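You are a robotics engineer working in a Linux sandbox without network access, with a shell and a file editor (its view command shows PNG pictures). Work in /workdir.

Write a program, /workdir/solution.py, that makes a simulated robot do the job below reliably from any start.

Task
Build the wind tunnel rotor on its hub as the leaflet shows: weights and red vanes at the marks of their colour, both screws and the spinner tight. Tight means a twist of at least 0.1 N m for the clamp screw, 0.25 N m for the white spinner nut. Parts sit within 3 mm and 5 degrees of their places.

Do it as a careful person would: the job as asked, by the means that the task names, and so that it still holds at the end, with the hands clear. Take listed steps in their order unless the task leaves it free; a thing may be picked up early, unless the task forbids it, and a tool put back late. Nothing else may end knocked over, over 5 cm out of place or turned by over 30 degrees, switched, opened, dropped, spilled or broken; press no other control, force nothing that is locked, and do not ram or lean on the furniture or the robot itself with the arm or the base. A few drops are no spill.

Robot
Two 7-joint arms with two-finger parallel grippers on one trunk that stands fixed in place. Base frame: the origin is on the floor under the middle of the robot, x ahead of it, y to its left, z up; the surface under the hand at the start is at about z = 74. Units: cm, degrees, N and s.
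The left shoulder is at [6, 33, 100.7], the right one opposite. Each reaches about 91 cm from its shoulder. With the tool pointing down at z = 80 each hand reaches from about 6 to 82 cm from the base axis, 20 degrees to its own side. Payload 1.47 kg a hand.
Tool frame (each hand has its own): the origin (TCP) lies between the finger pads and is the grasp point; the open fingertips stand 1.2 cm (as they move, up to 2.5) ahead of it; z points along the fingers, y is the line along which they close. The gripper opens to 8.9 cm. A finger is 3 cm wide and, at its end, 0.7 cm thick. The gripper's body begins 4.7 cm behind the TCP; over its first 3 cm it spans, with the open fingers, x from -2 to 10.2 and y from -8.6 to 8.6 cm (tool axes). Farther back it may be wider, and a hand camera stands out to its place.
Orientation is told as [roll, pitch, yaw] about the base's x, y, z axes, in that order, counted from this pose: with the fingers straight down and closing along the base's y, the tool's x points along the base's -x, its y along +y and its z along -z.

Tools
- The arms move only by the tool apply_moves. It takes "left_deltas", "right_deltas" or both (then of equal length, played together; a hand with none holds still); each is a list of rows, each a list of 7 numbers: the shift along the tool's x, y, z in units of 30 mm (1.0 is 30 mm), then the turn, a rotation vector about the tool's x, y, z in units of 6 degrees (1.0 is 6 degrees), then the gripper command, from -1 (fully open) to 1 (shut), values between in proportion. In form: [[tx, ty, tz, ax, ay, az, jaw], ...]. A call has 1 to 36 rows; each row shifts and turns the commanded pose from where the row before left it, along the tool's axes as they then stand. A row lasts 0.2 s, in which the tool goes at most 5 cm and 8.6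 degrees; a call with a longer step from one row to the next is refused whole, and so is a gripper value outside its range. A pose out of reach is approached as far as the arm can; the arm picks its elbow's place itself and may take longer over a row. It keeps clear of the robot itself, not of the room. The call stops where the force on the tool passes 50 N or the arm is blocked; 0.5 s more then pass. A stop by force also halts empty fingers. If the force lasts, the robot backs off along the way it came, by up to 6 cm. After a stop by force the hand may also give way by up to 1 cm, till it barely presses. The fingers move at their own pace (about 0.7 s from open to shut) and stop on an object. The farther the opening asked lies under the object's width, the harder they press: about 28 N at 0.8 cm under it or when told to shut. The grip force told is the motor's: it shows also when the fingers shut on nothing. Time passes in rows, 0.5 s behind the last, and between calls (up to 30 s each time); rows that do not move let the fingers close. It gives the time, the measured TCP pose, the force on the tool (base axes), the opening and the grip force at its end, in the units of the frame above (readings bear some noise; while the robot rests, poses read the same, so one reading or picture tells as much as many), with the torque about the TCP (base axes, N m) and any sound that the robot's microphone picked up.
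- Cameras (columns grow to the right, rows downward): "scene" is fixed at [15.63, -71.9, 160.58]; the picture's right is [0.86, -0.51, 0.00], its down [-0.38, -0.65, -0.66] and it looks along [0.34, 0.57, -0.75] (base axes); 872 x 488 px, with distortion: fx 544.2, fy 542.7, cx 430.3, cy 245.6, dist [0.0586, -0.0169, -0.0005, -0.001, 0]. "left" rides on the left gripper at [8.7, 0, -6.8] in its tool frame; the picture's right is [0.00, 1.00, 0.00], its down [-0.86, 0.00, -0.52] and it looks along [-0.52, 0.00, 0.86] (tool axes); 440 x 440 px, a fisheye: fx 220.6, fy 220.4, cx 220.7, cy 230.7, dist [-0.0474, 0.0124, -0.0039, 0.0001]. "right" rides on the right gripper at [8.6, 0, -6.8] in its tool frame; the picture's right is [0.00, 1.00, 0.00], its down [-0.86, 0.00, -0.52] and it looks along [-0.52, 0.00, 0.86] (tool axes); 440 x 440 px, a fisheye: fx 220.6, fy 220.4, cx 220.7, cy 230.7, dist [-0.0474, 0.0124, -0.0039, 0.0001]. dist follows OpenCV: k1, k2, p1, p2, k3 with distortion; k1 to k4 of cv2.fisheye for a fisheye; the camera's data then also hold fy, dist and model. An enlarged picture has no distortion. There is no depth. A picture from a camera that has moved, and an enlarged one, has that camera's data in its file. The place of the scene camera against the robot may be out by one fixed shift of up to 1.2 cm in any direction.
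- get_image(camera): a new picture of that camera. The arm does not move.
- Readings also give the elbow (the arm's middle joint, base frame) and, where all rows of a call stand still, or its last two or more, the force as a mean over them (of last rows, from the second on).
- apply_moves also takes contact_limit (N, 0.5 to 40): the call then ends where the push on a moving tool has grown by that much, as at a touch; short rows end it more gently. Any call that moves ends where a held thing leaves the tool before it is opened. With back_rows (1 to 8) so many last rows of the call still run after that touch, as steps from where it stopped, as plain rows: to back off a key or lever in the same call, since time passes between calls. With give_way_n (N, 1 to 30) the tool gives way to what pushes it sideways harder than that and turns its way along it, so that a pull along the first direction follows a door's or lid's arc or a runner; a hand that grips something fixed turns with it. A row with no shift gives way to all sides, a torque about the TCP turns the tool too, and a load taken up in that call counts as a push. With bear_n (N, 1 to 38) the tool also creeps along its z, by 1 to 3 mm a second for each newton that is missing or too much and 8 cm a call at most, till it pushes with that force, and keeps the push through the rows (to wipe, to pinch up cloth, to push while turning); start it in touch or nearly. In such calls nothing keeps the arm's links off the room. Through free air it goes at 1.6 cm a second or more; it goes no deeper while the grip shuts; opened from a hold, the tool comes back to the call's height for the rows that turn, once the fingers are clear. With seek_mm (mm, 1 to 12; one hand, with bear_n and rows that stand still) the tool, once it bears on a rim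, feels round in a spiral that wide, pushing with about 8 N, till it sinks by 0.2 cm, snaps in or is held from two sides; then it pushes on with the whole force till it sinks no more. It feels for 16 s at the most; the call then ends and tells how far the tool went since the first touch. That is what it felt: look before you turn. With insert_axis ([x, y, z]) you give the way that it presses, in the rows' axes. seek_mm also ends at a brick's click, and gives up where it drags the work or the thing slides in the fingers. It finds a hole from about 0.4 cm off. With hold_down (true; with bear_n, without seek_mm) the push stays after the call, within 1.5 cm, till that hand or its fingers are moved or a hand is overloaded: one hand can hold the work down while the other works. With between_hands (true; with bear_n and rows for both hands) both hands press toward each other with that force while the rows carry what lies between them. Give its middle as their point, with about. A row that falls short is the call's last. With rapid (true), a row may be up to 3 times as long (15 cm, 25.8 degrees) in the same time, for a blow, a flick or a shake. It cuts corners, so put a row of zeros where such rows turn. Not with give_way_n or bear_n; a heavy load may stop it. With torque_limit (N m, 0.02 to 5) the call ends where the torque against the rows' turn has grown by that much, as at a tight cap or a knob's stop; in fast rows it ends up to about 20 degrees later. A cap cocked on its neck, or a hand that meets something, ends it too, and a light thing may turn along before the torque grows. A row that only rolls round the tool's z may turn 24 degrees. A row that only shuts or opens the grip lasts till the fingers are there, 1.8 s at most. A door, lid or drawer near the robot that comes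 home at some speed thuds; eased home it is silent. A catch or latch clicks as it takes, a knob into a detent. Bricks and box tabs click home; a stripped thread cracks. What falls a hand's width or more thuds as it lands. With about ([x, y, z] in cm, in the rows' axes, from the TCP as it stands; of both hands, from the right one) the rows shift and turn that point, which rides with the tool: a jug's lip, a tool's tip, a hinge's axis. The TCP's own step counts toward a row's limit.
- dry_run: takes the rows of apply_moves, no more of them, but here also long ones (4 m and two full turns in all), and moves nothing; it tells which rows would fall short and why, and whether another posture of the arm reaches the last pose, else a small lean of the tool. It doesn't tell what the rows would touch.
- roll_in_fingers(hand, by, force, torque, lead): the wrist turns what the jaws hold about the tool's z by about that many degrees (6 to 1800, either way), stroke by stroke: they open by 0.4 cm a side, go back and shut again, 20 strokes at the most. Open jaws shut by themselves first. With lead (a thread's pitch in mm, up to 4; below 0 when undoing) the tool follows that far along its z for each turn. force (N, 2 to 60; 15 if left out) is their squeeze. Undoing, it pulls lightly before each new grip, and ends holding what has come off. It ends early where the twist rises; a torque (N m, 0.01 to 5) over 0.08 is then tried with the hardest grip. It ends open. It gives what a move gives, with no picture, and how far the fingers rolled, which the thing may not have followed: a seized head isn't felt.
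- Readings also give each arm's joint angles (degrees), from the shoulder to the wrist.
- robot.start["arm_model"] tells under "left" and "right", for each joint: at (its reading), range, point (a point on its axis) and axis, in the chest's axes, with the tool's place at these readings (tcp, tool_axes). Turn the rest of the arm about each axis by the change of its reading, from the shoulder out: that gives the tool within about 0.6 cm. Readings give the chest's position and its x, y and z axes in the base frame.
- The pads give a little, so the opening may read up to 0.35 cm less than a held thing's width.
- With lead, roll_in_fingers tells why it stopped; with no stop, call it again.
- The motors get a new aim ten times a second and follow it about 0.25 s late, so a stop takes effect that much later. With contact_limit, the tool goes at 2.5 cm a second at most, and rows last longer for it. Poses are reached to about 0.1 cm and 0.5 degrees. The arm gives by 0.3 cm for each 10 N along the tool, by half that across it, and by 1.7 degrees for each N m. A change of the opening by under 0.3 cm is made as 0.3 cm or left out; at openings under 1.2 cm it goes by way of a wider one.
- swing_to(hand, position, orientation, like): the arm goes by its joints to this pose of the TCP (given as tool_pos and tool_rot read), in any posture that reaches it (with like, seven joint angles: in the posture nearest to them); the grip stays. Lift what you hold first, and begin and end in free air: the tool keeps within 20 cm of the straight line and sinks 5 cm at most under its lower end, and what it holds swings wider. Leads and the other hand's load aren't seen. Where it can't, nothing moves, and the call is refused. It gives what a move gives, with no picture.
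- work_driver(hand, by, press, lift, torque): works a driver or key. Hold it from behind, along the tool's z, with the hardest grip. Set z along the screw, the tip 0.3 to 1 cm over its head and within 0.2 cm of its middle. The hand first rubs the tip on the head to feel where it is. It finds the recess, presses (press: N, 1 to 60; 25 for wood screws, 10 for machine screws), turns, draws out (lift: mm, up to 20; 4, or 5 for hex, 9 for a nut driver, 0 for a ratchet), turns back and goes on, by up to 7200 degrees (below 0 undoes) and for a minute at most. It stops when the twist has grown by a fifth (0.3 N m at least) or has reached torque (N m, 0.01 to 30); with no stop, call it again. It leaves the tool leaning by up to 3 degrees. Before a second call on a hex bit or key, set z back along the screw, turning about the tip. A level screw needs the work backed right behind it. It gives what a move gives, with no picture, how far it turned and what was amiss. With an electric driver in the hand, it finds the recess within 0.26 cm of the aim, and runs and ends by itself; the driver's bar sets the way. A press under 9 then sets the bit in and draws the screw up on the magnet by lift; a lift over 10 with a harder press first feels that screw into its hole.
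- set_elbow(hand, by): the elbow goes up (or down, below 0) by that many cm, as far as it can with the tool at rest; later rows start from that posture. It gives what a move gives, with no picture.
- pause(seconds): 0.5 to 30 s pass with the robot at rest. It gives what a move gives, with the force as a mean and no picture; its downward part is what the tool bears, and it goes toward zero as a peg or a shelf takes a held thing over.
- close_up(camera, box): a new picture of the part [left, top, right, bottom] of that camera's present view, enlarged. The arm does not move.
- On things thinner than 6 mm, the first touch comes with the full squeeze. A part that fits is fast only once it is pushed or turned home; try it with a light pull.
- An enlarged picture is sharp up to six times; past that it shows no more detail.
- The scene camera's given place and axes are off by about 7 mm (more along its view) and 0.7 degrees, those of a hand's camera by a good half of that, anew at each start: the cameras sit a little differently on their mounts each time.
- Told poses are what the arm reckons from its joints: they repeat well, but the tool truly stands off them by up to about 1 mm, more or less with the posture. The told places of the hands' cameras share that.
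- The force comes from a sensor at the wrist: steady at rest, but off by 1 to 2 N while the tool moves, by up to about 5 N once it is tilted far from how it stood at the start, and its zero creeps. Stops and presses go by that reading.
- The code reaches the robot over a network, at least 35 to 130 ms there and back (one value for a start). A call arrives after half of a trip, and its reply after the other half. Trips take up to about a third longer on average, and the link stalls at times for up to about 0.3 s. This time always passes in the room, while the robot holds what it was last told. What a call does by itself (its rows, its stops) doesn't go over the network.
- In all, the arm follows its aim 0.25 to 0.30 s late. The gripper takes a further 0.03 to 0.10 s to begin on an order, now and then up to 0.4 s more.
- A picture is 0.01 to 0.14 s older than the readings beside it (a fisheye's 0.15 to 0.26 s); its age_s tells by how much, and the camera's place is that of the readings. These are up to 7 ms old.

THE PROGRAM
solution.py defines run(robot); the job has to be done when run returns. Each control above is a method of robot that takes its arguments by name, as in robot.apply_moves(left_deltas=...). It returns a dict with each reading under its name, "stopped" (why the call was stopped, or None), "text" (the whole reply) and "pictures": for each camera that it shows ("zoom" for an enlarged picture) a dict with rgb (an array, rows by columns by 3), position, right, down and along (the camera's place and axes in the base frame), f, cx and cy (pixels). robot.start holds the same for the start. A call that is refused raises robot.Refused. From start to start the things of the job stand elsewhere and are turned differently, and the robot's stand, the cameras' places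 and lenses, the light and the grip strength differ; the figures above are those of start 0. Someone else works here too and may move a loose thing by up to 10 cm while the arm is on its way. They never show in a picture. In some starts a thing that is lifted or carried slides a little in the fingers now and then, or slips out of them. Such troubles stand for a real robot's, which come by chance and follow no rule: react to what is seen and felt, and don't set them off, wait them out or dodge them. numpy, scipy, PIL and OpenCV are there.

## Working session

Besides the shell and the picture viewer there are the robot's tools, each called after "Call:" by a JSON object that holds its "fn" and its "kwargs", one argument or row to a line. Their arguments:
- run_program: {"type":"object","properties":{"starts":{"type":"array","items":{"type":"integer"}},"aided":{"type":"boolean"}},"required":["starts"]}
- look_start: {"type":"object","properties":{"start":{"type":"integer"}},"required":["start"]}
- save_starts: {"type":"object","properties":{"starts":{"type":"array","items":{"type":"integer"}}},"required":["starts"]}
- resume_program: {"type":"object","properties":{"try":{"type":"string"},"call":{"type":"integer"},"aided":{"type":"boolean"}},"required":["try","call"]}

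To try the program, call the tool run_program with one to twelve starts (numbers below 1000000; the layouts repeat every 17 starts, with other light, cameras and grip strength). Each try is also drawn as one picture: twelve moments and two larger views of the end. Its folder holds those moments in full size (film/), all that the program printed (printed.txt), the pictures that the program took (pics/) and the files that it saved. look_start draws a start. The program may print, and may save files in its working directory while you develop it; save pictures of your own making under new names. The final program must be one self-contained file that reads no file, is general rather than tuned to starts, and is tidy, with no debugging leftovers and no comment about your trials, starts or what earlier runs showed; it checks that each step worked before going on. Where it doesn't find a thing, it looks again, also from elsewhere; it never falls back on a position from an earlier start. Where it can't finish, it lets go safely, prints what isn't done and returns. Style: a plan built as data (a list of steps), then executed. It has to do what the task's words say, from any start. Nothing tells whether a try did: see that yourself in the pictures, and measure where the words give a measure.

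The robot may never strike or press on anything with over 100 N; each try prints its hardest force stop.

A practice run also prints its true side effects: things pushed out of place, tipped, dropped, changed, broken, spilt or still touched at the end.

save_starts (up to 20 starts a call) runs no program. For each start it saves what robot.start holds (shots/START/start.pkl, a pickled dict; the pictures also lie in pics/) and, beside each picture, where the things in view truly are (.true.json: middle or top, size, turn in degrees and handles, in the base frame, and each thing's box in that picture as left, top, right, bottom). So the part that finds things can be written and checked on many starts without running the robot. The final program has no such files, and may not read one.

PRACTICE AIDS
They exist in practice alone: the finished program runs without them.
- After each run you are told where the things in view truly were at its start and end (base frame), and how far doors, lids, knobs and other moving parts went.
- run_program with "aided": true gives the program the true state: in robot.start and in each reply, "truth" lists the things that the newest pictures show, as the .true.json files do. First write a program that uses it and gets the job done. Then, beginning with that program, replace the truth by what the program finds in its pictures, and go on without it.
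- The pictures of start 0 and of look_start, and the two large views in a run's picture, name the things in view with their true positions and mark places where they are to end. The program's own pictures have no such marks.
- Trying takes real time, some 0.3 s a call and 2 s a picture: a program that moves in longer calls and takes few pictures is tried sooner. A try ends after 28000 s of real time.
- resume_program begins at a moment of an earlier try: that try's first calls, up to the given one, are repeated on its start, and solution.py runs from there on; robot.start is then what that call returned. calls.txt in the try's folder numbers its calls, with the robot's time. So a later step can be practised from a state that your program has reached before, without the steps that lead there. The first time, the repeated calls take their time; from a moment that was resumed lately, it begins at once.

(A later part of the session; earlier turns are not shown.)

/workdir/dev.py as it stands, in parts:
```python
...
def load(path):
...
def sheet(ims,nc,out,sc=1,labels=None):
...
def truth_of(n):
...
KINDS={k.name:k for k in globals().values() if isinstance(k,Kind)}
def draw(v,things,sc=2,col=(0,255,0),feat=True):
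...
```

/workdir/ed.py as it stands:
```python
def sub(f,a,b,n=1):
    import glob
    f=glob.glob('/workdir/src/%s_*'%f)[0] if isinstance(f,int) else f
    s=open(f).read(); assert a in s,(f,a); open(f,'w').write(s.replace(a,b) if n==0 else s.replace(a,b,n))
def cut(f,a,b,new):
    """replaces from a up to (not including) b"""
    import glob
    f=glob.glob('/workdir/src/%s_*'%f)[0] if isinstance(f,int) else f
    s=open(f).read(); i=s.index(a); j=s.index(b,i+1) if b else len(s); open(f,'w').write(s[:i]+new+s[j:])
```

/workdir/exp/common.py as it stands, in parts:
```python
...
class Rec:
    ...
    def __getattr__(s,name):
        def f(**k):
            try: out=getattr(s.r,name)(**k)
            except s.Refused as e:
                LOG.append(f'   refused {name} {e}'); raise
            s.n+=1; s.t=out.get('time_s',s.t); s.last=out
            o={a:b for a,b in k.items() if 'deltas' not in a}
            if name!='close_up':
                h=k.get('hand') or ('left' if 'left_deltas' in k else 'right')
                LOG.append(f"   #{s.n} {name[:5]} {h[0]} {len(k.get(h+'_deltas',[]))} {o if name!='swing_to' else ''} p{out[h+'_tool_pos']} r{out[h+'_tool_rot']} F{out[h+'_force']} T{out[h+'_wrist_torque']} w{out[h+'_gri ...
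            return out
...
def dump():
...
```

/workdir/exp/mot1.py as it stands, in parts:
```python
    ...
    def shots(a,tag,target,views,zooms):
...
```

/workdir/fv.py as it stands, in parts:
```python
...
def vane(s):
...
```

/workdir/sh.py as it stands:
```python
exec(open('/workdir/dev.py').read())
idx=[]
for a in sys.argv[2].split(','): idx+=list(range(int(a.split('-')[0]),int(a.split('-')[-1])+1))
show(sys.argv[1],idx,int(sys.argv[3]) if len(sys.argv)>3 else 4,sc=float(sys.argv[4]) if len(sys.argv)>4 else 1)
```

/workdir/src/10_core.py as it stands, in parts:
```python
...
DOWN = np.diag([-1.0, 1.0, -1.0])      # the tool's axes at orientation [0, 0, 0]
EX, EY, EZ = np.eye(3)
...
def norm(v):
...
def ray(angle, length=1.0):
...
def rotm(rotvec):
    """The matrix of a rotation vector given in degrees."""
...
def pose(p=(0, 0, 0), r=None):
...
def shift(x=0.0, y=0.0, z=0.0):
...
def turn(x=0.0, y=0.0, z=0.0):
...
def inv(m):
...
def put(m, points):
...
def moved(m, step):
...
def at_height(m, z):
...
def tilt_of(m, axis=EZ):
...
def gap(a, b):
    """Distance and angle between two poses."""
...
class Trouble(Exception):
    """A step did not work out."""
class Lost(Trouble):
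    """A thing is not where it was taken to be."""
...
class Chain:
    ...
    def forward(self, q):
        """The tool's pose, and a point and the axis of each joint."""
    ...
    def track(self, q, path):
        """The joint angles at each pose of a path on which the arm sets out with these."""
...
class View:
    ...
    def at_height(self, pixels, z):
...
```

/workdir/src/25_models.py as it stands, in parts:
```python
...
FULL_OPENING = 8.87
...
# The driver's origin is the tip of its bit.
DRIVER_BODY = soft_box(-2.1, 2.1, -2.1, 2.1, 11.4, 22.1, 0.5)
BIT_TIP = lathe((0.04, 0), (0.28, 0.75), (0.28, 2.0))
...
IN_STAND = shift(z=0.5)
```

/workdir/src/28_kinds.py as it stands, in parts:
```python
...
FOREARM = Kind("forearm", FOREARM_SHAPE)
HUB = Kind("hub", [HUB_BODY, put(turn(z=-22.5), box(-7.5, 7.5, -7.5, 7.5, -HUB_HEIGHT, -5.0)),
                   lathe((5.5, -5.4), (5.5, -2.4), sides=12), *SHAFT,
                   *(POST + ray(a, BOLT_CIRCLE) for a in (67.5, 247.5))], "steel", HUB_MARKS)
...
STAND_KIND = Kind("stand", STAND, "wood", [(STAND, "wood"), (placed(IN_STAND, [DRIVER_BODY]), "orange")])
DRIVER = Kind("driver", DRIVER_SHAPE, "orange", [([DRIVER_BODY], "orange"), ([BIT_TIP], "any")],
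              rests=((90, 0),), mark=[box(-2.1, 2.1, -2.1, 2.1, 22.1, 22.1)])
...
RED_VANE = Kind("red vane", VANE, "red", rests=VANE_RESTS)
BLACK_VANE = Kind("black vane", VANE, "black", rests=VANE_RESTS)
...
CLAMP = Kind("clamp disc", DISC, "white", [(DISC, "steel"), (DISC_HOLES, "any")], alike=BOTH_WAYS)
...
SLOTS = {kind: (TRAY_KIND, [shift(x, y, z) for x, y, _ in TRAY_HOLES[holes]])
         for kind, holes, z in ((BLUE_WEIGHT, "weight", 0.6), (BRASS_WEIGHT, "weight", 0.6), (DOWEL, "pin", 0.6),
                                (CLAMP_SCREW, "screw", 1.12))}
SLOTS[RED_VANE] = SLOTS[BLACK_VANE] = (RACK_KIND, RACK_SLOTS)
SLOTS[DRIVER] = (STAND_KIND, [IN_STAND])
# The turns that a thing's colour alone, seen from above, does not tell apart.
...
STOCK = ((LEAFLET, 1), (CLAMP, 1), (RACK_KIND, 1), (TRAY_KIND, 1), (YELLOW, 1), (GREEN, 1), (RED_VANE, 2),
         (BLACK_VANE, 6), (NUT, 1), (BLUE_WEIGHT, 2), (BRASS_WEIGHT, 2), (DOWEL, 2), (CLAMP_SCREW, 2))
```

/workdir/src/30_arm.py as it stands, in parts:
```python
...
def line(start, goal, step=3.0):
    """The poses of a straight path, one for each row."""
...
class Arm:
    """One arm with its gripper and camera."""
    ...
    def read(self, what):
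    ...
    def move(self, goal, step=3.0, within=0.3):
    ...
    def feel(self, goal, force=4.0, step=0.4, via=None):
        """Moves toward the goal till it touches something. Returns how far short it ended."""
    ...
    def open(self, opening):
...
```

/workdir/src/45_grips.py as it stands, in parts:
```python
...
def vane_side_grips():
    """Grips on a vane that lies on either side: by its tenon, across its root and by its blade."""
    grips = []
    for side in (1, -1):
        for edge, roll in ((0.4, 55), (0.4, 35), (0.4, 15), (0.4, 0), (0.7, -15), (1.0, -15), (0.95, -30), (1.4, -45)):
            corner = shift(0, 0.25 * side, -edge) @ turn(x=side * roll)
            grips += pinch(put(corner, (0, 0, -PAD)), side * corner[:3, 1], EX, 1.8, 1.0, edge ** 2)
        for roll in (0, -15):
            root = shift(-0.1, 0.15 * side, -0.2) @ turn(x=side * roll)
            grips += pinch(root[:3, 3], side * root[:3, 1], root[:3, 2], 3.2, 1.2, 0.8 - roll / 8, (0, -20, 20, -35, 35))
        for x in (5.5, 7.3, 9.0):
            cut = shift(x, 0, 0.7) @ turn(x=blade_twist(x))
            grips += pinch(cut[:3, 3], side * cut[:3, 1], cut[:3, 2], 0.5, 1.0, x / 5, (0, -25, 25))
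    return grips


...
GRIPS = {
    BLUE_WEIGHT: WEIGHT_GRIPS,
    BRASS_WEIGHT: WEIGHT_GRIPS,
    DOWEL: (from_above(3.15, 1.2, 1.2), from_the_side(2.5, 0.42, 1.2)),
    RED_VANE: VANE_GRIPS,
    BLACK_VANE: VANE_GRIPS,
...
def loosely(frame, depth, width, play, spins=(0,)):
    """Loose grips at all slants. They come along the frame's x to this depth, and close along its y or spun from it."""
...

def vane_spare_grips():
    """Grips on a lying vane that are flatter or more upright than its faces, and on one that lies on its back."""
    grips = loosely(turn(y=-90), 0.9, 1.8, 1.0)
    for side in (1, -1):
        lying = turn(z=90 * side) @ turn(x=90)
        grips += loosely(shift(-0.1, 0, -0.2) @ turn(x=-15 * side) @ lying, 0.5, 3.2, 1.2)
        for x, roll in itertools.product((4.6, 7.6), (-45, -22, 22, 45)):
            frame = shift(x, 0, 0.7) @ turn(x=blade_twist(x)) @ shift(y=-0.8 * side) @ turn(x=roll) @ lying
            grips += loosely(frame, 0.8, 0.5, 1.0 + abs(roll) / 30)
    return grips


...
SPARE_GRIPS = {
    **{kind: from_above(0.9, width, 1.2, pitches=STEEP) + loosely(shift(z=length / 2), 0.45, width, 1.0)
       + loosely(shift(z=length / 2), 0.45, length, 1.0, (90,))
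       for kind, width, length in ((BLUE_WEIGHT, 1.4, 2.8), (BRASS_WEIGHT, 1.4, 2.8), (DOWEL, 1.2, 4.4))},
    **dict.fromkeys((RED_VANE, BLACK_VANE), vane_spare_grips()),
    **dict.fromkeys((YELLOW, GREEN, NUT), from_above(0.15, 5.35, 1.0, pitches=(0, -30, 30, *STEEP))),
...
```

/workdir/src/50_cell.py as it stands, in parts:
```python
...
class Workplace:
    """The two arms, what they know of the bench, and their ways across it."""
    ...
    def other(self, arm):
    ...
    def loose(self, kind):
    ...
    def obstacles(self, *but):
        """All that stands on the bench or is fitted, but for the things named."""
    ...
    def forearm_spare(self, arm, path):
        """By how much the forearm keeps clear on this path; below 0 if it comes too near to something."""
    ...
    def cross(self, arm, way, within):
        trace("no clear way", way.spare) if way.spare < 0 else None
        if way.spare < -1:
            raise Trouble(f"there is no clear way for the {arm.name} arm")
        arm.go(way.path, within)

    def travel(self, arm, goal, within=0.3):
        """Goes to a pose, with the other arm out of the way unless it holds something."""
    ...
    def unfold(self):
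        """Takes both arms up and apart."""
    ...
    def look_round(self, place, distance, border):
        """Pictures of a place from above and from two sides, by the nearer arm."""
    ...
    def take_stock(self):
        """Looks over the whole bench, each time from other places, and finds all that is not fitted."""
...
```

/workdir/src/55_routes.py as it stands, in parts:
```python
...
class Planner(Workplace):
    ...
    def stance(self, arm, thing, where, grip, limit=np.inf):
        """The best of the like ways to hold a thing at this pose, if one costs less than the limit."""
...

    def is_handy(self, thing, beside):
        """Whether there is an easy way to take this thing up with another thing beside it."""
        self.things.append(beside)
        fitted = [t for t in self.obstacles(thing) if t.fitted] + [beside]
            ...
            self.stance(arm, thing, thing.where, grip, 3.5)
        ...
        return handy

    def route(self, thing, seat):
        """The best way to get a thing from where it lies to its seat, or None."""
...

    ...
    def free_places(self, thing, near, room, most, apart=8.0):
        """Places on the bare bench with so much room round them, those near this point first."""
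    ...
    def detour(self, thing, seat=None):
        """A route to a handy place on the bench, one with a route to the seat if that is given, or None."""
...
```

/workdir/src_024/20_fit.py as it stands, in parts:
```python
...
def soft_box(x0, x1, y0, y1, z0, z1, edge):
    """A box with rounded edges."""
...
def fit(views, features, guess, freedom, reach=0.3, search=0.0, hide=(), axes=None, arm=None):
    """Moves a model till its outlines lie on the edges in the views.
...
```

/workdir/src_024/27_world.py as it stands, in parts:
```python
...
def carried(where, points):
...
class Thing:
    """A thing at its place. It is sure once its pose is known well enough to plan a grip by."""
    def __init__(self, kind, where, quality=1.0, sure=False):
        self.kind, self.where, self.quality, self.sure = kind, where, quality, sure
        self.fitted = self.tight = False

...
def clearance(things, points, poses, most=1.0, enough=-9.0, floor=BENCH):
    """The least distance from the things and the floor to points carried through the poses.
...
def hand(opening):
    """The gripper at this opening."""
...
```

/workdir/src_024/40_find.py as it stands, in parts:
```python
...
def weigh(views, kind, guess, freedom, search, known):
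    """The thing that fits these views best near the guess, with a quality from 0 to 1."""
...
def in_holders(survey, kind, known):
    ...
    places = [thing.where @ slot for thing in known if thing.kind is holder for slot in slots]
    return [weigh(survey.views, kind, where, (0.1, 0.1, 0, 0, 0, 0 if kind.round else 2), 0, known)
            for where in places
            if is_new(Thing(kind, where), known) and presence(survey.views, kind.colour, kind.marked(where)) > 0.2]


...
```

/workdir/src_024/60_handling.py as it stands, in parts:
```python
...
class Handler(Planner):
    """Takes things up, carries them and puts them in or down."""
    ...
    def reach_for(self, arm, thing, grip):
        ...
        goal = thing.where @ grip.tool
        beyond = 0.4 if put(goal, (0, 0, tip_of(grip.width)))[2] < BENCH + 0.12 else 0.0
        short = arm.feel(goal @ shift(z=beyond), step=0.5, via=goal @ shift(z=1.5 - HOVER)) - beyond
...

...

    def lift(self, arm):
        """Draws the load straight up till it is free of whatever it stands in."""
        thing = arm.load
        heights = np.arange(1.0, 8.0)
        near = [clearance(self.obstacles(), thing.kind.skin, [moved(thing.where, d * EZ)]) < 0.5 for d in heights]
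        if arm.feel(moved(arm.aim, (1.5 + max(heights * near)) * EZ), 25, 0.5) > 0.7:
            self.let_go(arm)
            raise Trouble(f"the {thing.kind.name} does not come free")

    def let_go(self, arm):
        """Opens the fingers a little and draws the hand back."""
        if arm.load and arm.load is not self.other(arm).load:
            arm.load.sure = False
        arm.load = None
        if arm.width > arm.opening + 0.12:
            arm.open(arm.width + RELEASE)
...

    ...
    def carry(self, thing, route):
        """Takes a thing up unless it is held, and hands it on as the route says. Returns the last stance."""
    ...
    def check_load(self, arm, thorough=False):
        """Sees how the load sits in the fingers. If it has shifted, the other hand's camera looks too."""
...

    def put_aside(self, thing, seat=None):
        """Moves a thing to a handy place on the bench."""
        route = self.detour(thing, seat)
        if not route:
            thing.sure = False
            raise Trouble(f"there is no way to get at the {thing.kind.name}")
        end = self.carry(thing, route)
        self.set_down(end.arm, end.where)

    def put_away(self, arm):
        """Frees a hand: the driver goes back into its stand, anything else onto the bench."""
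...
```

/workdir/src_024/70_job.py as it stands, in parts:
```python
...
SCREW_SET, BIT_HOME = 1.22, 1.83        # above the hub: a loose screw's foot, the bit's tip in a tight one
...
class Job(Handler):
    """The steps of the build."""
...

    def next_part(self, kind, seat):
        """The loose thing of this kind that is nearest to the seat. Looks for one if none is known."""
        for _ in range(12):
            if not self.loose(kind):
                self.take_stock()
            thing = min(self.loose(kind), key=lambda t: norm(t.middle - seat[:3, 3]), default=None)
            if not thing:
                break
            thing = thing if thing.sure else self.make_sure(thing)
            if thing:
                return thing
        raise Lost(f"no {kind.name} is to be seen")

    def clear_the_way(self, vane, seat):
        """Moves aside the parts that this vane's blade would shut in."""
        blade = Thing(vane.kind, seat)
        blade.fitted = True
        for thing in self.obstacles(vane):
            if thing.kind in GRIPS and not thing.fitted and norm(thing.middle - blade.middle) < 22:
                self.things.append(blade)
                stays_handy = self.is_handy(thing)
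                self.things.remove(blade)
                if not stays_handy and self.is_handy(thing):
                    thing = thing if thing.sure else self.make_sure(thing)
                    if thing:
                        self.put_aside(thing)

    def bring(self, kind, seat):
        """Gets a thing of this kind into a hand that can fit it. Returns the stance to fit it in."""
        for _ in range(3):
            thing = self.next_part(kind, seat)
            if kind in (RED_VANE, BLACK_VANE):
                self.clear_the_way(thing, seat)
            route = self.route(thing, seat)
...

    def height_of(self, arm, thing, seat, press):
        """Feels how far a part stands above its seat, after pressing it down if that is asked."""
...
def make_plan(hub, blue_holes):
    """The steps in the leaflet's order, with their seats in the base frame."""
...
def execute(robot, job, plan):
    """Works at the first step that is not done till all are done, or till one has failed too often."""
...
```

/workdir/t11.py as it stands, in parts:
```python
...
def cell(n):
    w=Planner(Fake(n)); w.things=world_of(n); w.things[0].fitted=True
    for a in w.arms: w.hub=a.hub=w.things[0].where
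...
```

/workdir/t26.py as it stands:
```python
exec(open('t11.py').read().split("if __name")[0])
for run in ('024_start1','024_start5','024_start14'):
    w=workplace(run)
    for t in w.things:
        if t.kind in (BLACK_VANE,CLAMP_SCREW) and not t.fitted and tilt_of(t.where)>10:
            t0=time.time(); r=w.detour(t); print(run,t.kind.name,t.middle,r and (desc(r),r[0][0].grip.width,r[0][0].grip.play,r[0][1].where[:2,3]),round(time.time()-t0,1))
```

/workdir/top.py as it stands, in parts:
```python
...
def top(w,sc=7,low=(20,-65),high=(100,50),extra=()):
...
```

```bash
cd /workdir && python3 - <<'E'
exec(open('dev.py').read())
for t in truth_of(5):
    if 'vane' in t['name']: print({k:v for k,v in t.items() if k not in('box',)})
E
./lg.sh 024_start5 465 500 | cut -c1-200; grep stock runs/024_start5/log.txt; python3 sh.py 024_start5 87-92 6 0.55
```

```text
{'name': 'black rotor vane', 'centre': [58.6, -39.7, 76.6], 'size': [11.0, 3.3, 3.5], 'yaw': -90.0, 'tilt': 0, 'foot_top_z': [74.8, 78.3]}
{'name': 'black rotor vane', 'centre': [71.2, -39.5, 76.6], 'size': [11.0, 3.3, 3.5], 'yaw': -90.0, 'tilt': 0, 'foot_top_z': [74.8, 78.3]}
{'name': 'red gauge vane', 'centre': [50.2, -39.7, 76.6], 'size': [11.0, 3.3, 3.5], 'yaw': -90.0, 'tilt': 0, 'foot_top_z': [74.8, 78.3]}
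{'name': 'black rotor vane', 'centre': [62.8, -39.6, 76.6], 'size': [11.0, 3.3, 3.5], 'yaw': -90.0, 'tilt': 0, 'foot_top_z': [74.8, 78.3]}
{'name': 'black rotor vane', 'centre': [79.1, -37.4, 74.9], 'size': [11.0, 3.3, 3.5], 'yaw': 87.0, 'tilt': 14, 'foot_top_z': [71.8, 77.9]}
{'name': 'black rotor vane', 'centre': [54.4, -39.7, 76.6], 'size': [11.0, 3.3, 3.5], 'yaw': -90.0, 'tilt': 0, 'foot_top_z': [74.8, 78.3]}
{'name': 'red gauge vane', 'centre': [71.9, -27.6, 75.1], 'size': [11.0, 3.3, 3.5], 'yaw': -163.0, 'tilt': 76, 'foot_top_z': [72.8, 77.5]}
{'name': 'black rotor vane', 'centre': [44.9, -44.5, 75.2], 'size': [11.0, 3.3, 3.5], 'yaw': -91.0, 'tilt': 18, 'foot_top_z': [71.9, 78.5]}
466 p84 height black vane 0.09
467 p84 STEP fit black vane 5
476 p87 examined black vane [ 79.53 -37.51 74.88] [-0.26 0.02 -0.07] 13.83 0.79
476 p87 TROUBLE fit black vane 5 there is no way to get at the black vane
476 p87 STEP fit black vane 5
485 p90 examined black vane [ 79.26 -37.49 74.81] [0.01 0.02 0.03] 13.78 0.80
485 p90 TROUBLE fit black vane 5 there is no way to get at the black vane
485 p90 STEP fit black vane 5
494 p93 examined black vane [ 79.27 -37.47 74.84] [-0.01 -0.01 0.02] 13.91 0.81
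494 p93 TROUBLE fit black vane 5 there is no way to get at the black vane
494 p93 STEP fit black vane 5
[133 230s r398 p40] stock stand:0.58 drive:1.00 leafl:0.85 clamp:0.71 rack:0.60 tray:0.68 yello:0.66 green:0.76 red v:0.78 red v:0.75 black:0.93 black:0.90 black:0.78 black:0.74 black:0.72 black:0.49 spinn:0.81 blue :0.81 blue :0.65 brass:0.92 brass:0.27 dowel:0.78 dowel:0.78 screw:0.74 screw:0.75
```

View /workdir/v/a.png

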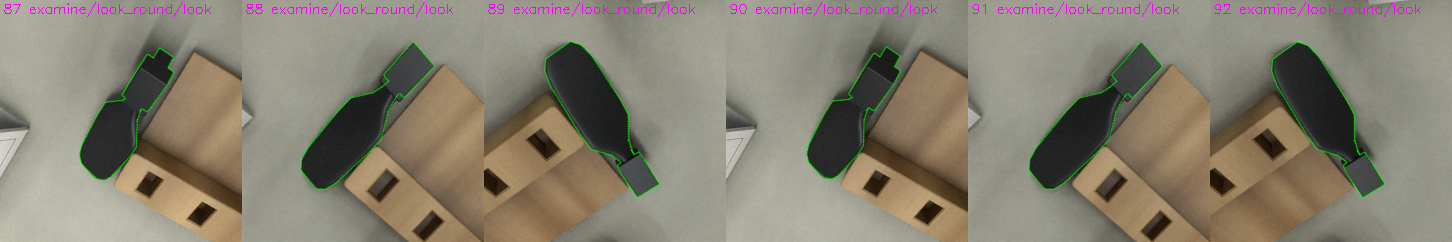

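```bash
cd /workdir && python3 - <<'E'
from ed import *
cut(45,"def vane_spare_grips():","    for side in (1, -1):\n        lying",'''def vane_spare_grips():
    """Grips that meet a vane's faces askew: on its block from either end, across its root and on its blade."""
    grips = []
    for roll in (0, -20, 20):
        grips += loosely(shift(z=0.7) @ turn(x=roll) @ turn(y=90), 0.5, 1.8, 1.0 + abs(roll) / 30)
        grips += loosely(shift(z=0.4) @ turn(x=roll) @ turn(y=-90), 0.5, 1.8, 1.0 + abs(roll) / 30)
''')
E
python3 t26.py; sed -i 's/w=Planner(Fake(n))/w=Job(Fake(n))/' t11.py; (python3 t11.py 0 1 2 3 4 5 6 7 > o1.txt & python3 t11.py 8 9 10 11 12 13 14 15 16 > o2.txt; wait); cat o1.txt o2.txt | sed -E 's/\[[-0-9,]*\]//g'
```

```text
024_start1 black vane [ 53.827 -33.695  75.186] ('R2t3', 1.8, 1.0, array([29.928, 26.992])) 1.8
024_start1 black vane [ 77.499 -12.577  75.186] ('R4t3', 3.2, 1.2, array([28.701, 30.045])) 0.8
024_start5 black vane [ 44.933 -44.82   74.884] ('R2t18', 1.8, 0.9, array([ 53.166, -61.01 ])) 1.0
024_start5 screw [48.224  6.568 74.46 ] ('R1', 0.58, 1.0, array([44.471,  0.529])) 2.3
024_start5 black vane [ 79.283 -37.485  74.852] ('R6t24', 1.8, 1.6666666666666665, array([67.939, 21.047])) 0.5
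024_start14 screw [44.988 -0.01  74.46 ] ('R6', 1.3, 1.2, array([49.   ,  0.251])) 2.1
0 11s bluw: L2 R2 braw: L2 L4 dowp: R2 L2 redv: R>3t3w1.8 R>3t3w1.8 blav: R>9t42w0.5 R4 R4 R4 R4 R4 clad: L2 scrs: R3 R3 drid: R0 yelr: L2 grer: L3 spis: R3
1 15s bluw: L2 R3 braw: R3 R3 dowp: R2 R2 redv: R>6t3w1.8 R5 blav: DET[ 49. -27.]L17t44[33. 34.] R>4t3w1.8 R>>4t16w1.8 R4 R4 R4 clad: L2 scrs: R3 R3 drid: R>>7t50w4.2 yelr: L7t20 grer: FAIL[59. -4. 75.] spis: R3
2 15s bluw: L2 R7t20 braw: R4 L3 dowp: L2 L2 redv: L4 R5 blav: L>3t3w1.8 R>3t3w1.8 R3 R4 R4 R4 clad: L2 scrs: L>5w0.6 L3 drid: R>4t90w4.2 yelr: L2 grer: L3 spis: R3
3 11s bluw: L2 R2 braw: L2 R3 dowp: R2 R2 redv: L>3t3w1.8 R5 blav: R>3t3w1.8 R4 R4 R4 R4 R10t36 clad: L2 scrs: DET[38. -8.]R17t50[43.  8.] R3 drid: R0 yelr: L2 grer: L3 spis: R3
4 14s bluw: R3 R2 braw: L3 L3 dowp: R2 L2 redv: R4 R6 blav: R>3t3w1.8 L>3t3w1.8 R>4t3w1.8 R4 R4 R4 clad: L3 scrs: L3 L3 drid: R0 yelr: L2 grer: L3 spis: R3
5 10s bluw: R3 R2 braw: R3 R3 dowp: R7t20 L2 redv: R>5t3w1.8 R5 blav: R4 R4 R4 R4 R3t18 R3t18 clad: L8t20 scrs: L>5w0.6 R3 drid: R1 yelr: L7t20 grer: L7t20 spis: R3
6 12s bluw: L2 R2 braw: L2 R2 dowp: R2 L2 redv: R4 R5 blav: R>3t3w1.8 L>3t3w1.8 R4 R4 R4 R>8t32w0.5 clad: L2 scrs: L>5w0.6 L8t20 drid: R0 yelr: L2 grer: L7t20 spis: R3
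7 15s bluw: L2 R2 braw: R3 R2 dowp: R2 L2 redv: L>3t3w1.8 R5 blav: R>3t3w1.8 R4 R4 R4 R3t18 R>7t41w0.5 clad: L2 scrs: DET[39.  6.]L11t25[30.  2.] R3 drid: R1 yelr: L2 grer: R13t40 spis: R3
8 14s bluw: R3 R2 braw: R3 R2 dowp: R2 R2 redv: R>>3t3w1.8 R>6t3w1.8 blav: R4 R4 R4 R4 R4 R>>6t22w3.2 clad: L12t40 scrs: DET[ 45. -10.]R5[46.  1.] R3 drid: R0 yelr: FAIL[ 59. -16.  75.] grer: R7t20 spis: R3
9 10s bluw: L2 R2 braw: L2 R3 dowp: R2 R2 redv: R4 R5 blav: R3t18 L>3t3w1.8 R4 R4 R4 R4 clad: R2 scrs: R3 R3 drid: R0 yelr: L2 grer: L3 spis: R3
10 13s bluw: R3 R>3w1.4 braw: L2 L3 dowp: R2 L2 redv: R4 R6 blav: R>3t3w1.8 R4 R4 R4 R5 R>5t3w1.8 clad: R2 scrs: R3 L3 drid: R0 yelr: L2 grer: L3 spis: DET[ 37. -10.]L16t50[51. 14.]
11 12s bluw: L2 R2 braw: R3 R2 dowp: R2 L2 redv: R>3t3w1.8 L4 blav: R>3t3w1.8 R4 R4 L4 R4 L4 clad: L2 scrs: R3 R3 drid: R1 yelr: L2 grer: L8t20 spis: L3
12 10s bluw: R3 R2 braw: R3 R7t20 dowp: R2 R2 redv: R4 R6 blav: R>>3t3w1.8 R4 R4 R4 R4 R>>3t3w1.8 clad: R2 scrs: R3 R3 drid: R1 yelr: R8t20 grer: L8t20 spis: none
13 10s bluw: L2 R2 braw: L3 L3 dowp: R2 none redv: R>4t41w0.5 R5 blav: R>5t3w1.8 R4 R4 R4 R4 R>>9t23w3.2 clad: L3 scrs: R3 R3 drid: R0 yelr: L2 grer: L3 spis: R3
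14 16s bluw: L2 R3 braw: L2 R2 dowp: R2 R2 redv: R4 L9t20 blav: L>4t3w1.8 R>>3t15w3.2 R4 R4 R4 R>6t3w1.8 clad: L2 scrs: DET[46. -2.]L10t25[38. -2.] R3 drid: R1 yelr: R2 grer: DET[ 61. -10.]L19t64[53.  7.] spis: R3
15 10s bluw: L2 R2 braw: L2 R3 dowp: R2 L2 redv: R4 R5 blav: R>3t3w1.8 R>4t3w1.8 R>>4t16w1.8 R4 R4 R4 clad: L2 scrs: L3 L3 drid: R1 yelr: L2 grer: L3 spis: R3
16 15s bluw: L2 R2 braw: R3 R2 dowp: R2 L2 redv: R4 L4 blav: L>>5t16w1.8 L>3t3w1.8 R>3t3w1.8 R4 R4 R3t18 clad: L2 scrs: DET[31.  8.]R2[ 33. -14.] R3 drid: R1 yelr: L2 grer: L4 spis: R3
```

```bash
cd /workdir && for d in runs/02[14]*; do echo $d $(grep -E "(examined|sight) driver" $d/log.txt 2>/dev/null | head -4 | awk '{print $4, $5, $NF}' | tr '\n' ' '); done | grep exam; python3 sh.py 024_start13 $(grep -m1 "examined driver" runs/024_start13/log.txt | sed -E 's/.* p([0-9]+)\].*/\1/' | awk '{print $1-3"-"$1-1}') 3 0.7
```

```text
runs/021_start0 p119] examined 0.80 p120] sight 0.63 p121] sight 0.67
runs/021_start10 p116] examined 0.84 p117] sight 0.67 p118] sight 0.69
runs/021_start12 p153] examined 0.59 p154] sight 0.42 p155] sight 0.59
runs/024_start11 p134] examined 0.71 p135] sight 0.44 p136] sight 0.67
runs/024_start13 p124] examined 0.06 p158] examined 0.16 p192] examined 0.17 p226] examined 0.16
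runs/024_start15 p123] examined 0.66 p124] sight 0.80 p125] sight 0.78
runs/024_start16 p137] examined 0.86 p138] sight 0.79 p139] sight 0.69
runs/024_start3 p134] examined 0.75 p135] sight 0.72 p136] sight 0.78
runs/024_start6 p184] examined 0.70 p185] sight 0.72 p186] sight 0.76
runs/024_start7 p151] examined 0.14 p185] examined 0.13 p219] examined 0.63 p220] sight 0.77
runs/024_start8 p135] examined 0.59 p136] sight 0.42 p137] sight 0.46
```

View /workdir/v/a.png

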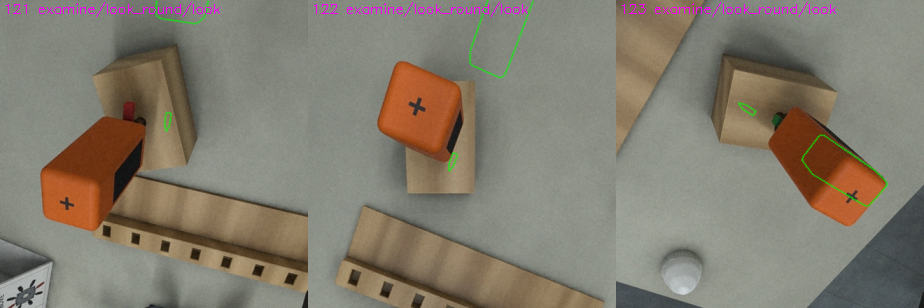

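```bash
cd /workdir && cat > pk.py <<'E'
# pk.py run:idx,idx run:idx ... [cols] [scale]
exec(open('/workdir/dev.py').read())
def shot(run,idx):
    S=pickle.load(open(f'/workdir/runs/{run}/shots.pkl','rb')); pickle.dump([S[i] for i in idx],open('/tmp/_s.pkl','wb')); return load('/tmp/_s.pkl')
def ids(s): return [i for p in s.split(',') for i in range(int(p.split('-')[0]),int(p.split('-')[-1])+1)]
if __name__=='__main__':
    ims=[];L=[]; o=[float(a) for a in sys.argv[1:] if ':' not in a]
    for a in sys.argv[1:]:
        if ':' in a:
            r,s=a.split(':')
            for i,v in zip(ids(s),shot(r,ids(s))): ims.append(draw(v,[(KINDS[k],p) for k,p in v.extra['fits']],1)); L.append(f'{r[9:]}:{i} '+v.tag[-22:])
    sheet(ims,int(o[0]) if o else 4,'v/a.png',o[1] if len(o)>1 else .7,L)
E
python3 pk.py 024_start8:135,136 024_start11:134 021_start12:153 4 .8
```

```text
(no output)
```

View /workdir/v/a.png

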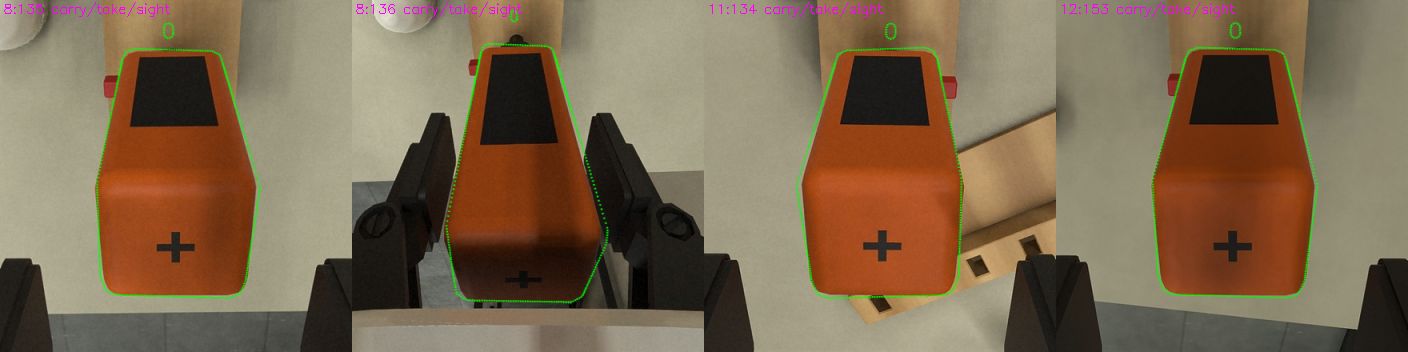

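```bash
cd /workdir && cat > t27.py <<'E'
exec(open('/workdir/pk.py').read().split("if __name")[0])
D=[]
for run in '021_start0 021_start10 021_start12 024_start11 024_start15 024_start16 024_start3 024_start6 024_start8'.split():
    S=pickle.load(open(f'runs/{run}/shots.pkl','rb')); idx=[i for i,s in enumerate(S) if s['tag'].endswith('sight') and s['fits'] and s['fits'][0][0]=='driver'][:2]
    D+=shot(run,idx)
for h,e,t,b in ((2.1,.5,22.1,11.4),(2.1,.7,22.1,11.4),(2.05,.5,22.1,11.4),(2.1,.6,22.1,11.5),(2.1,.6,22.0,11.5),(2.05,.6,22.1,11.5),(2.07,.6,22.1,11.6),(2.1,.7,22.1,11.6)):
    F=[([soft_box(-h,h,-h,h,b,t,e)],'orange')]
    r=np.array([fit([v],F,v.extra['fits'][0][1],(.5,.5,0,0,0,4),.25,0)[1] for v in D]); print(h,e,t,b,r.mean().round(2),r[::2].round(2))
E
python3 t27.py
```

```text
2.1 0.5 22.1 11.4 0.65 [0.67 0.66 0.44 0.45 0.8  0.79 0.66 0.66 0.44]
2.1 0.7 22.1 11.4 0.71 [0.73 0.69 0.67 0.8  0.62 0.58 0.73 0.67 0.7 ]
2.05 0.5 22.1 11.4 0.78 [0.7  0.76 0.94 0.98 0.58 0.54 0.76 0.7  0.96]
2.1 0.6 22.1 11.5 0.75 [0.81 0.91 0.83 0.67 0.75 0.66 0.83 0.78 0.75]
2.1 0.6 22.0 11.5 0.69 [0.73 0.64 0.81 0.81 0.58 0.54 0.78 0.73 0.82]
2.05 0.6 22.1 11.5 0.66 [0.6  0.38 0.57 0.63 0.53 0.52 0.61 0.61 0.62]
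2.07 0.6 22.1 11.6 0.68 [0.63 0.61 0.69 0.81 0.61 0.49 0.65 0.53 0.73]
2.1 0.7 22.1 11.6 0.67 [0.64 0.71 0.66 0.77 0.6  0.56 0.69 0.51 0.69]
```

```bash
cd /workdir && python3 - <<'E'
from ed import *
sub(25,"soft_box(-2.1, 2.1, -2.1, 2.1, 11.4, 22.1, 0.5)","soft_box(-2.1, 2.1, -2.1, 2.1, 11.5, 22.1, 0.6)")
sub(28,"SLOTS[DRIVER] = (STAND_KIND, [IN_STAND])","SLOTS[DRIVER] = (STAND_KIND, [IN_STAND @ turn(z=spin) for spin in (0, -28, 28)])")
sub(40,"    return [weigh(survey.views, kind, where, (0.1, 0.1, 0, 0, 0, 0 if kind.round else 2), 0, known)\n            for where in places\n",
"    freedom = (0.4, 0.4, 0, 0, 0, 8) if kind is DRIVER else (0.1, 0.1, 0, 0, 0, 0 if kind.round else 2)\n    return [weigh(survey.views, kind, where, freedom, 0, known) for where in places\n")
sub(27,"self.fitted = self.tight = False","self.fitted = self.tight = self.shut_in = False")
cut(55,"    def is_handy(self, thing, beside):","    def route(",'''    def is_handy(self, thing, *more):
        """Whether there is an easy way to take this thing up, even with more things about."""
        self.things += more
        fitted = [t for t in self.obstacles(thing) if t.fitted or t in more]
        handy = clearance(fitted, thing.kind.skin, [moved(thing.where, d * EZ) for d in range(3, 12)]) > 0.5 and any(
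            self.stance(arm, thing, thing.where, grip, 3.5)
            for grip in sum(GRIPS[thing.kind], []) if grip.cost <= 1 for arm in self.arms)
        self.things = [t for t in self.things if t not in more]
        return handy

    def neighbours(self, thing, within):
        """The loose parts within this distance of a thing, the nearest first."""
        near = {t: clearance([t], thing.kind.skin, [thing.where], within, floor=0)
                for t in self.obstacles(thing) if SPARE_GRIPS.get(t.kind) and not t.fitted}
        return [t for t in sorted(near, key=near.get) if near[t] < within]

''')
cut(60,"    def put_aside(self, thing, seat=None):","    def put_away(",'''    def put_aside(self, thing, seat=None):
        """Moves a thing to a handy place on the bench. Tells whether there was a way to do so."""
        thing = thing if thing.sure else self.make_sure(thing)
        route = thing and self.detour(thing, seat)
        if route:
            end = self.carry(thing, route)
            self.set_down(end.arm, end.where)
        return bool(route)

''')
cut(70,"    def next_part(self, kind, seat):","    def height_of(",'''    def next_part(self, kind, seat):
        """The loose thing of this kind that is nearest to the seat. Looks for one if none is known."""
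        for searching in (False, True):
            if searching:
                self.take_stock()
            for thing in sorted(self.loose(kind), key=lambda t: (t.shut_in, norm(t.middle - seat[:3, 3]))):
                thing = thing if thing.sure else self.make_sure(thing)
                if thing:
                    return thing
        raise Lost(f"no {kind.name} is to be seen")

    def clear_the_way(self, vane, seat):
        """Moves aside the parts that this vane's blade would shut in."""
        blade = Thing(vane.kind, seat)
        for thing in self.neighbours(blade, 15):
            if thing is not vane and not self.is_handy(thing, blade) \\
                    and (thing in self.neighbours(blade, 8) or self.is_handy(thing)):
                self.put_aside(thing)

    def bring(self, kind, seat):
        """Gets a thing of this kind into a hand that can fit it. Returns the stance to fit it in."""
        for _ in range(4):
            thing = self.next_part(kind, seat)
            if kind in (RED_VANE, BLACK_VANE):
                self.clear_the_way(thing, seat)
            route = self.route(thing, seat)
            if route:
                return self.carry(thing, route)
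            if kind is DRIVER or not (self.put_aside(thing, seat) or any(map(self.put_aside, self.neighbours(thing, 8)))):
                thing.shut_in, thing.sure = True, False
        raise Trouble(f"there is no way to bring the {kind.name} to its place")

''')
sub(60,'''        beyond = 0.4 if put(goal''','''        if self.forearm_spare(arm, line(arm.aim, goal)) < -0.4:
            raise Trouble(f"the {arm.name} forearm has no room on the way to the {thing.kind.name}")
        beyond = 0.4 if put(goal''')
cut(60,"    def lift(self, arm):","    def let_go(",'''    def lift(self, arm):
        """Draws the load straight up till it is free of whatever it stands in, as far as there is headroom."""
        thing, things = arm.load, self.obstacles()
        heights = np.arange(1.0, 10.0)
        free = [clearance(things, thing.kind.skin, [moved(thing.where, d * EZ)]) >= 0.5 for d in heights]
        rise = next((d for d, here, above in zip(heights, free, free[1:]) if here and above), 8) + 0.5
        bare_hand = hand(round(arm.width, 1)).skin
        least = clearance(things, bare_hand, [arm.aim], 0.2, floor=0) - 0.1
        rise = next((d - 0.4 for d in np.arange(0.5, rise, 0.5)
                     if clearance(things, bare_hand, [moved(arm.aim, d * EZ)]) < least), rise)
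        if arm.feel(moved(arm.aim, rise * EZ), 25, 0.5) > 0.7:
            self.let_go(arm)
            raise Trouble(f"the {thing.kind.name} does not come free")

''')
E
cat > mock.py <<'E'
# kinematic mock of the whole job: mock.py N[:seed] ...
exec(open('t11.py').read().split("if __name")[0]); exec(open('top.py').read().split("if __name")[0].split('\n',2)[2])
LOG=[]
def trace(*a):
    if a[0] in('STEP','TROUBLE','no clear way','route','HIT'): LOG.append(a)
class Mock:
    class Refused(Exception): pass
    def __init__(s,w): s.w=w; s.R=dict(w.arms[0].reading); s.cmd={a.name:a.pose for a in w.arms}; s.rows=0; s.calls=0; s.high=[]; s.worst=9; s.parks=0
    def set(s,a,p,q):
        s.cmd[a.name]=p; R=s.R=dict(s.R,stopped=None,text='twist torque asked for'); n=a.name
        R[n+'_tool_pos']=p[:3,3]; R[n+'_tool_rot']=Rotation.from_matrix(p[:3,:3]@DOWN).as_euler('xyz',degrees=True); R[n+'_joint angles']=q; return R
    def apply_moves(s,left_deltas=None,right_deltas=None,**o):
        a=s.w.arms[left_deltas is None]; rows=left_deltas or right_deltas; p=s.cmd[a.name]; path=[]; s.calls+=1; s.rows+=len(rows)
        for r in rows:
            assert norm(r[:3])*3<5 and norm(r[3:6])*6<8.6,r
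            p=p@pose(np.array(r[:3])*3,rotm(np.array(r[3:6])*6)); path.append(p)
        Q=list(a.chain.track(a.joints,path)); q=Q[-1]; things=s.w.obstacles()+s.w.other(a).bulk
        c=clearance(things,FOREARM.skin,map(a.chain.forearm,Q),5); s.worst=min(s.worst,c)
        if c<0: trace('HIT','forearm',c)
        if any((x<a.chain.limits[:,0]).any() or (x>a.chain.limits[:,1]).any() for x in Q): trace('HIT','limit',np.max(Q,0).round(),np.min(Q,0).round())
        if gap(a.chain.forward(q)[0],p)[0]>1: trace('HIT','short',p[:3,3])
        if not o and len(rows)>5:
            c=clearance(things,a.skin,path[1:-2])
            if c<0: trace('HIT','hand',round(c,2),path[0][:3,3].round(),p[:3,3].round())
        if a.load and a.load.kind.radius<2.4: s.high+=[put(x@inv(a.grip.tool),a.load.kind.corners)[:,2].min()-74 for x in path]
        R=s.set(a,p,q); R[a.name+'_gripper_width']=max((1-r[6])/2*FULL_OPENING,a.grip.width if a.load else 0); return R
    def swing_to(s,hand,position,orientation,like): a=s.w.arms[hand=='right']; s.parks+=1; return s.set(a,a.home,np.array(like))
    def work_driver(s,hand,**k): a=s.w.arms[hand=='right']; return s.set(a,moved(a.pose,(a.hub[2,3]+BIT_HOME-a.load.where[2,3])*EZ),a.joints)
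    def roll_in_fingers(s,hand,**k): a=s.w.arms[hand=='right']; R=s.set(a,a.pose,a.joints); R[hand+'_gripper_width']=6.2; return R
def close_up(arm,points,border=0):
    v=type('V',(),{})(); v.tool=arm.pose; return v
Arm.close_up=close_up
def fit(views,features,guess,*a,**k): return guess,.9
def sink(arm,h): arm.feel(at_height(arm.aim,h),step=.3); return 0.
Arm.sink=sink
def close_on(s,arm,thing,grip): arm.load,arm.grip=thing,grip; arm.open(0)
Handler.close_on=close_on
def set_down(s,arm,where):
    goal=where@arm.grip.tool; s.travel(arm,moved(goal,4*EZ)); arm.feel(goal); s.let_go(arm); LOG.append(('aside',))
Handler.set_down=set_down
def examine(s,kind,place,*a):
    if len(s.look_round(place,15+1.7*kind.radius,kind.radius+2.5))<2: trace('HIT','no views',kind.name,place)
def make_sure(s,t): s.things.remove(t); examine(s,t.kind,t.middle); s.things.append(Thing(t.kind,t.where,1,True)); return s.things[-1]
Workplace.make_sure=make_sure
def aim_driver(s,arm,screw,head): s.travel(arm,moved(head,2.5*EZ)@arm.grip.tool); s.check_load(arm); arm.move(moved(head,.7*EZ)@arm.grip.tool)
Job.aim_driver=aim_driver
_cl=Handler.check_load; RNG=np.random.default_rng(0)
Handler.check_load=lambda s,arm,t=False:_cl(s,arm,RNG.random()<.2)
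def shuffle(w,rng,amount):
    """moves the big things a little and scatters the loose parts"""
    held={id(t):[p for p in w.things if SLOTS.get(p.kind,(0,))[0] is t.kind and any(gap(t.where@s,p.where)[0]<.6 for s in SLOTS[p.kind][1])] for t in w.things}
    inside=sum(held.values(),[])
    for t in w.things*2:
        for _ in range(0 if t in inside else 30):
            c=pose(t.middle); big=not SPARE_GRIPS.get(t.kind)
            m=pose(ray(rng.uniform(0,360),rng.uniform(0,amount*(.4 if big else 1))))@c@turn(z=rng.uniform(-1,1)*(8 if big and t.kind is not HUB else 180))@inv(c)
            G=[t]+held[id(t)]; O=[o for o in w.things if o not in G]; p=put(m,t.middle)
            if (big or 29<p[0] and min(norm((p-a.chain.shoulder)[:2]) for a in w.arms)<80) and all(clearance(O,g.kind.skin,[m@g.where],floor=0)>.4 and clearance([Thing(g.kind,m@g.where)],np.vstack([carried(x.where,x.kind.skin) for x in O if x.kind.radius<4]),[np.eye(4)],floor=0)>.4 for g in G):
                for g in G: g.where=m@g.where
                break
def job(n,seed=0):
    w=cell(n); rng=np.random.default_rng(seed*17+n)
    for k,c in STOCK:
        for _ in range(c-len(w.loose(k))): w.things.append(Thing(k,pose(w.free_places(None,(45,20),5,1)[0]-74*EZ)@k.rests[0]))
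    if seed: shuffle(w,rng,7)
    for a in w.arms: w.hub=a.hub=w.things[0].where
    for t in w.things: t.sure=tilt_of(t.where)<1 and t.kind not in(CLAMP,DRIVER)
    r=Mock(w)
    for a in w.arms: a.robot=r
    return w,r
def play(a):
    n,_,seed=a.partition(':'); w,r=job(int(n),int(seed or 0)); LOG.clear(); T=time.time()
    w.unfold(); plan=make_plan(w.hub,[0,1]); execute(r,w,plan); step=''; out=[]
    for l in LOG:
        if l[0]=='STEP': step=l[1][4:]
        elif l[0] not in('route','aside'): out.append(f"{step}: "+' '.join(('%.2f'%x if isinstance(x,float) else str(x)) for x in l[2 if l[0]=='TROUBLE' else 0:]))
    left=[s.name for s in plan if not s.check(w,s.kind,s.seat)]
    print(a,'FAIL '+left[0] if left else 'ok','%ds'%(time.time()-T),'calls',r.calls,'rows',r.rows,'swings',r.parks,'aside',LOG.count(('aside',)),'forearm %.1f'%r.worst,'high',np.percentile(r.high,[50,90]).round(),*['\n    %s x%d'%x for x in list(Counter(out).items())[:5]],flush=True)
    if left: cv2.imwrite('v/m_%s.png'%a.replace(':','_'),top(w,4,(20,-85),(105,55))[:,:,::-1])
    return w
if __name__=='__main__':
    for a in sys.argv[1:]: play(a)
E
(python3 mock.py 0 1 2 3 > o1.txt 2>&1 & python3 mock.py 5 7 13 14 > o2.txt 2>&1; wait); cat o1.txt o2.txt
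```

```text
0 ok 47s calls 362 rows 3980 swings 12 aside 1 forearm 5.0 high [ 6. 11.] 
    : HIT limit [  36.  -11.    2.  119.    0.   99. -142.] [  23.  -40.  -28.  100.  -18.   91. -182.] x1
fit red vane 2: there is no clear way for the left arm
1 ok 61s calls 408 rows 4650 swings 13 aside 2 forearm 5.0 high [ 6. 11.] 
    : HIT limit [  36.  -17.   -2.  119.   -1.   99. -145.] [  25.  -41.  -29.  105.  -19.   91. -181.] x1 
    blue weight 1: HIT limit [-99. -23. 235. 114.  65.  85.  52.] [-180.  -52.  138.   48.   14.  -22. -112.] x1 
    red vane 1: HIT limit [-136.  -19.  214.  120.   -1.   68.   93.] [-199.  -39.  151.   79.  -22.    6.  -74.] x1 
    red vane 1: HIT limit [-192.  -39.  213.   79.  -22.   68.  -74.] [-192.  -39.  213.   79.  -22.   68.  -74.] x1 
    red vane 1: HIT limit [-182.  -19.  213.  119.   -4.   68.   46.] [-205.  -39.  191.   79.  -52.   11.  -74.] x1
/workdir/src/30_arm.py:89: UserWarning: Gimbal lock detected. Setting third angle to zero since it is not possible to uniquely determine all angles.
  self.reading = self.robot.apply_moves(**{self.name + "_deltas": rows}, **options)
2 ok 57s calls 381 rows 4354 swings 11 aside 1 forearm 0.9 high [ 7. 12.] 
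    : HIT limit [  39.   -3.    4.  119.    0.   99. -137.] [  24.  -41.  -29.   92.  -18.   91. -181.] x1 
    black vane 2: HIT limit [-110.  -35.  198.  109.   36.   70.   34.] [-169.  -56.  129.   46.  -21.  -26.  -47.] x1 
    black vane 2: HIT limit [-154.  -56.  190.   46.  -21.   70.  -47.] [-154.  -56.  190.   46.  -21.   70.  -47.] x1 
    black vane 2: HIT limit [-108.  -38.  187.  102.  -25.   57.  236.] [-154.  -78.  103.   46. -109.  -80.  -38.] x1 
    black vane 2: HIT short [72.594 -6.102 84.586] x1
3 ok 50s calls 369 rows 4033 swings 11 aside 2 forearm 5.0 high [ 6. 13.]
5 ok 48s calls 366 rows 4171 swings 11 aside 1 forearm 5.0 high [ 6. 13.]
fit black vane 6: the right forearm has no room on the way to the black vane
7 ok 51s calls 410 rows 4470 swings 16 aside 3 forearm 2.4 high [ 6. 13.] 
    black vane 6: the right forearm has no room on the way to the black vane x1
13 ok 50s calls 370 rows 4097 swings 9 aside 1 forearm 1.7 high [ 6. 12.] 
    black vane 6: HIT limit [-11.  63.  87. 148.  81.  40. -10.] [ -66.  -12.   20.   57.  -30.  -12. -182.] x1 
    black vane 6: HIT limit [ -36.    7.   94.  146.   71.  -17. -176.] [ -36.    7.   93.  146.   71.  -18. -176.] x1 
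    black vane 6: HIT limit [ -36.    7.   93.  146.   71.  -17. -176.] [ -36.    7.   93.  146.   71.  -17. -176.] x1 
    black vane 6: HIT limit [ -57.   24.  126.  144.  106.  -17. -192.] [ -61.    6.  115.  142.   88.  -34. -215.] x1 
    black vane 6: HIT limit [ -68.   67.  138.  150.  154.  -35. -151.] [-106.   29.  116.   95.  104.  -97. -209.] x1
14 ok 53s calls 386 rows 4397 swings 18 aside 2 forearm 5.0 high [ 6. 13.] 
    : HIT limit [  43.  -16.   -8.  117.   -2.  101. -144.] [  32.  -43.  -32.   99.  -22.   96. -177.] x1 
    blue weight 1: HIT limit [-97. -21. 178. 112.  64.  87.  46.] [-126.  -52.  142.   43.    8.   -1. -131.] x1
```

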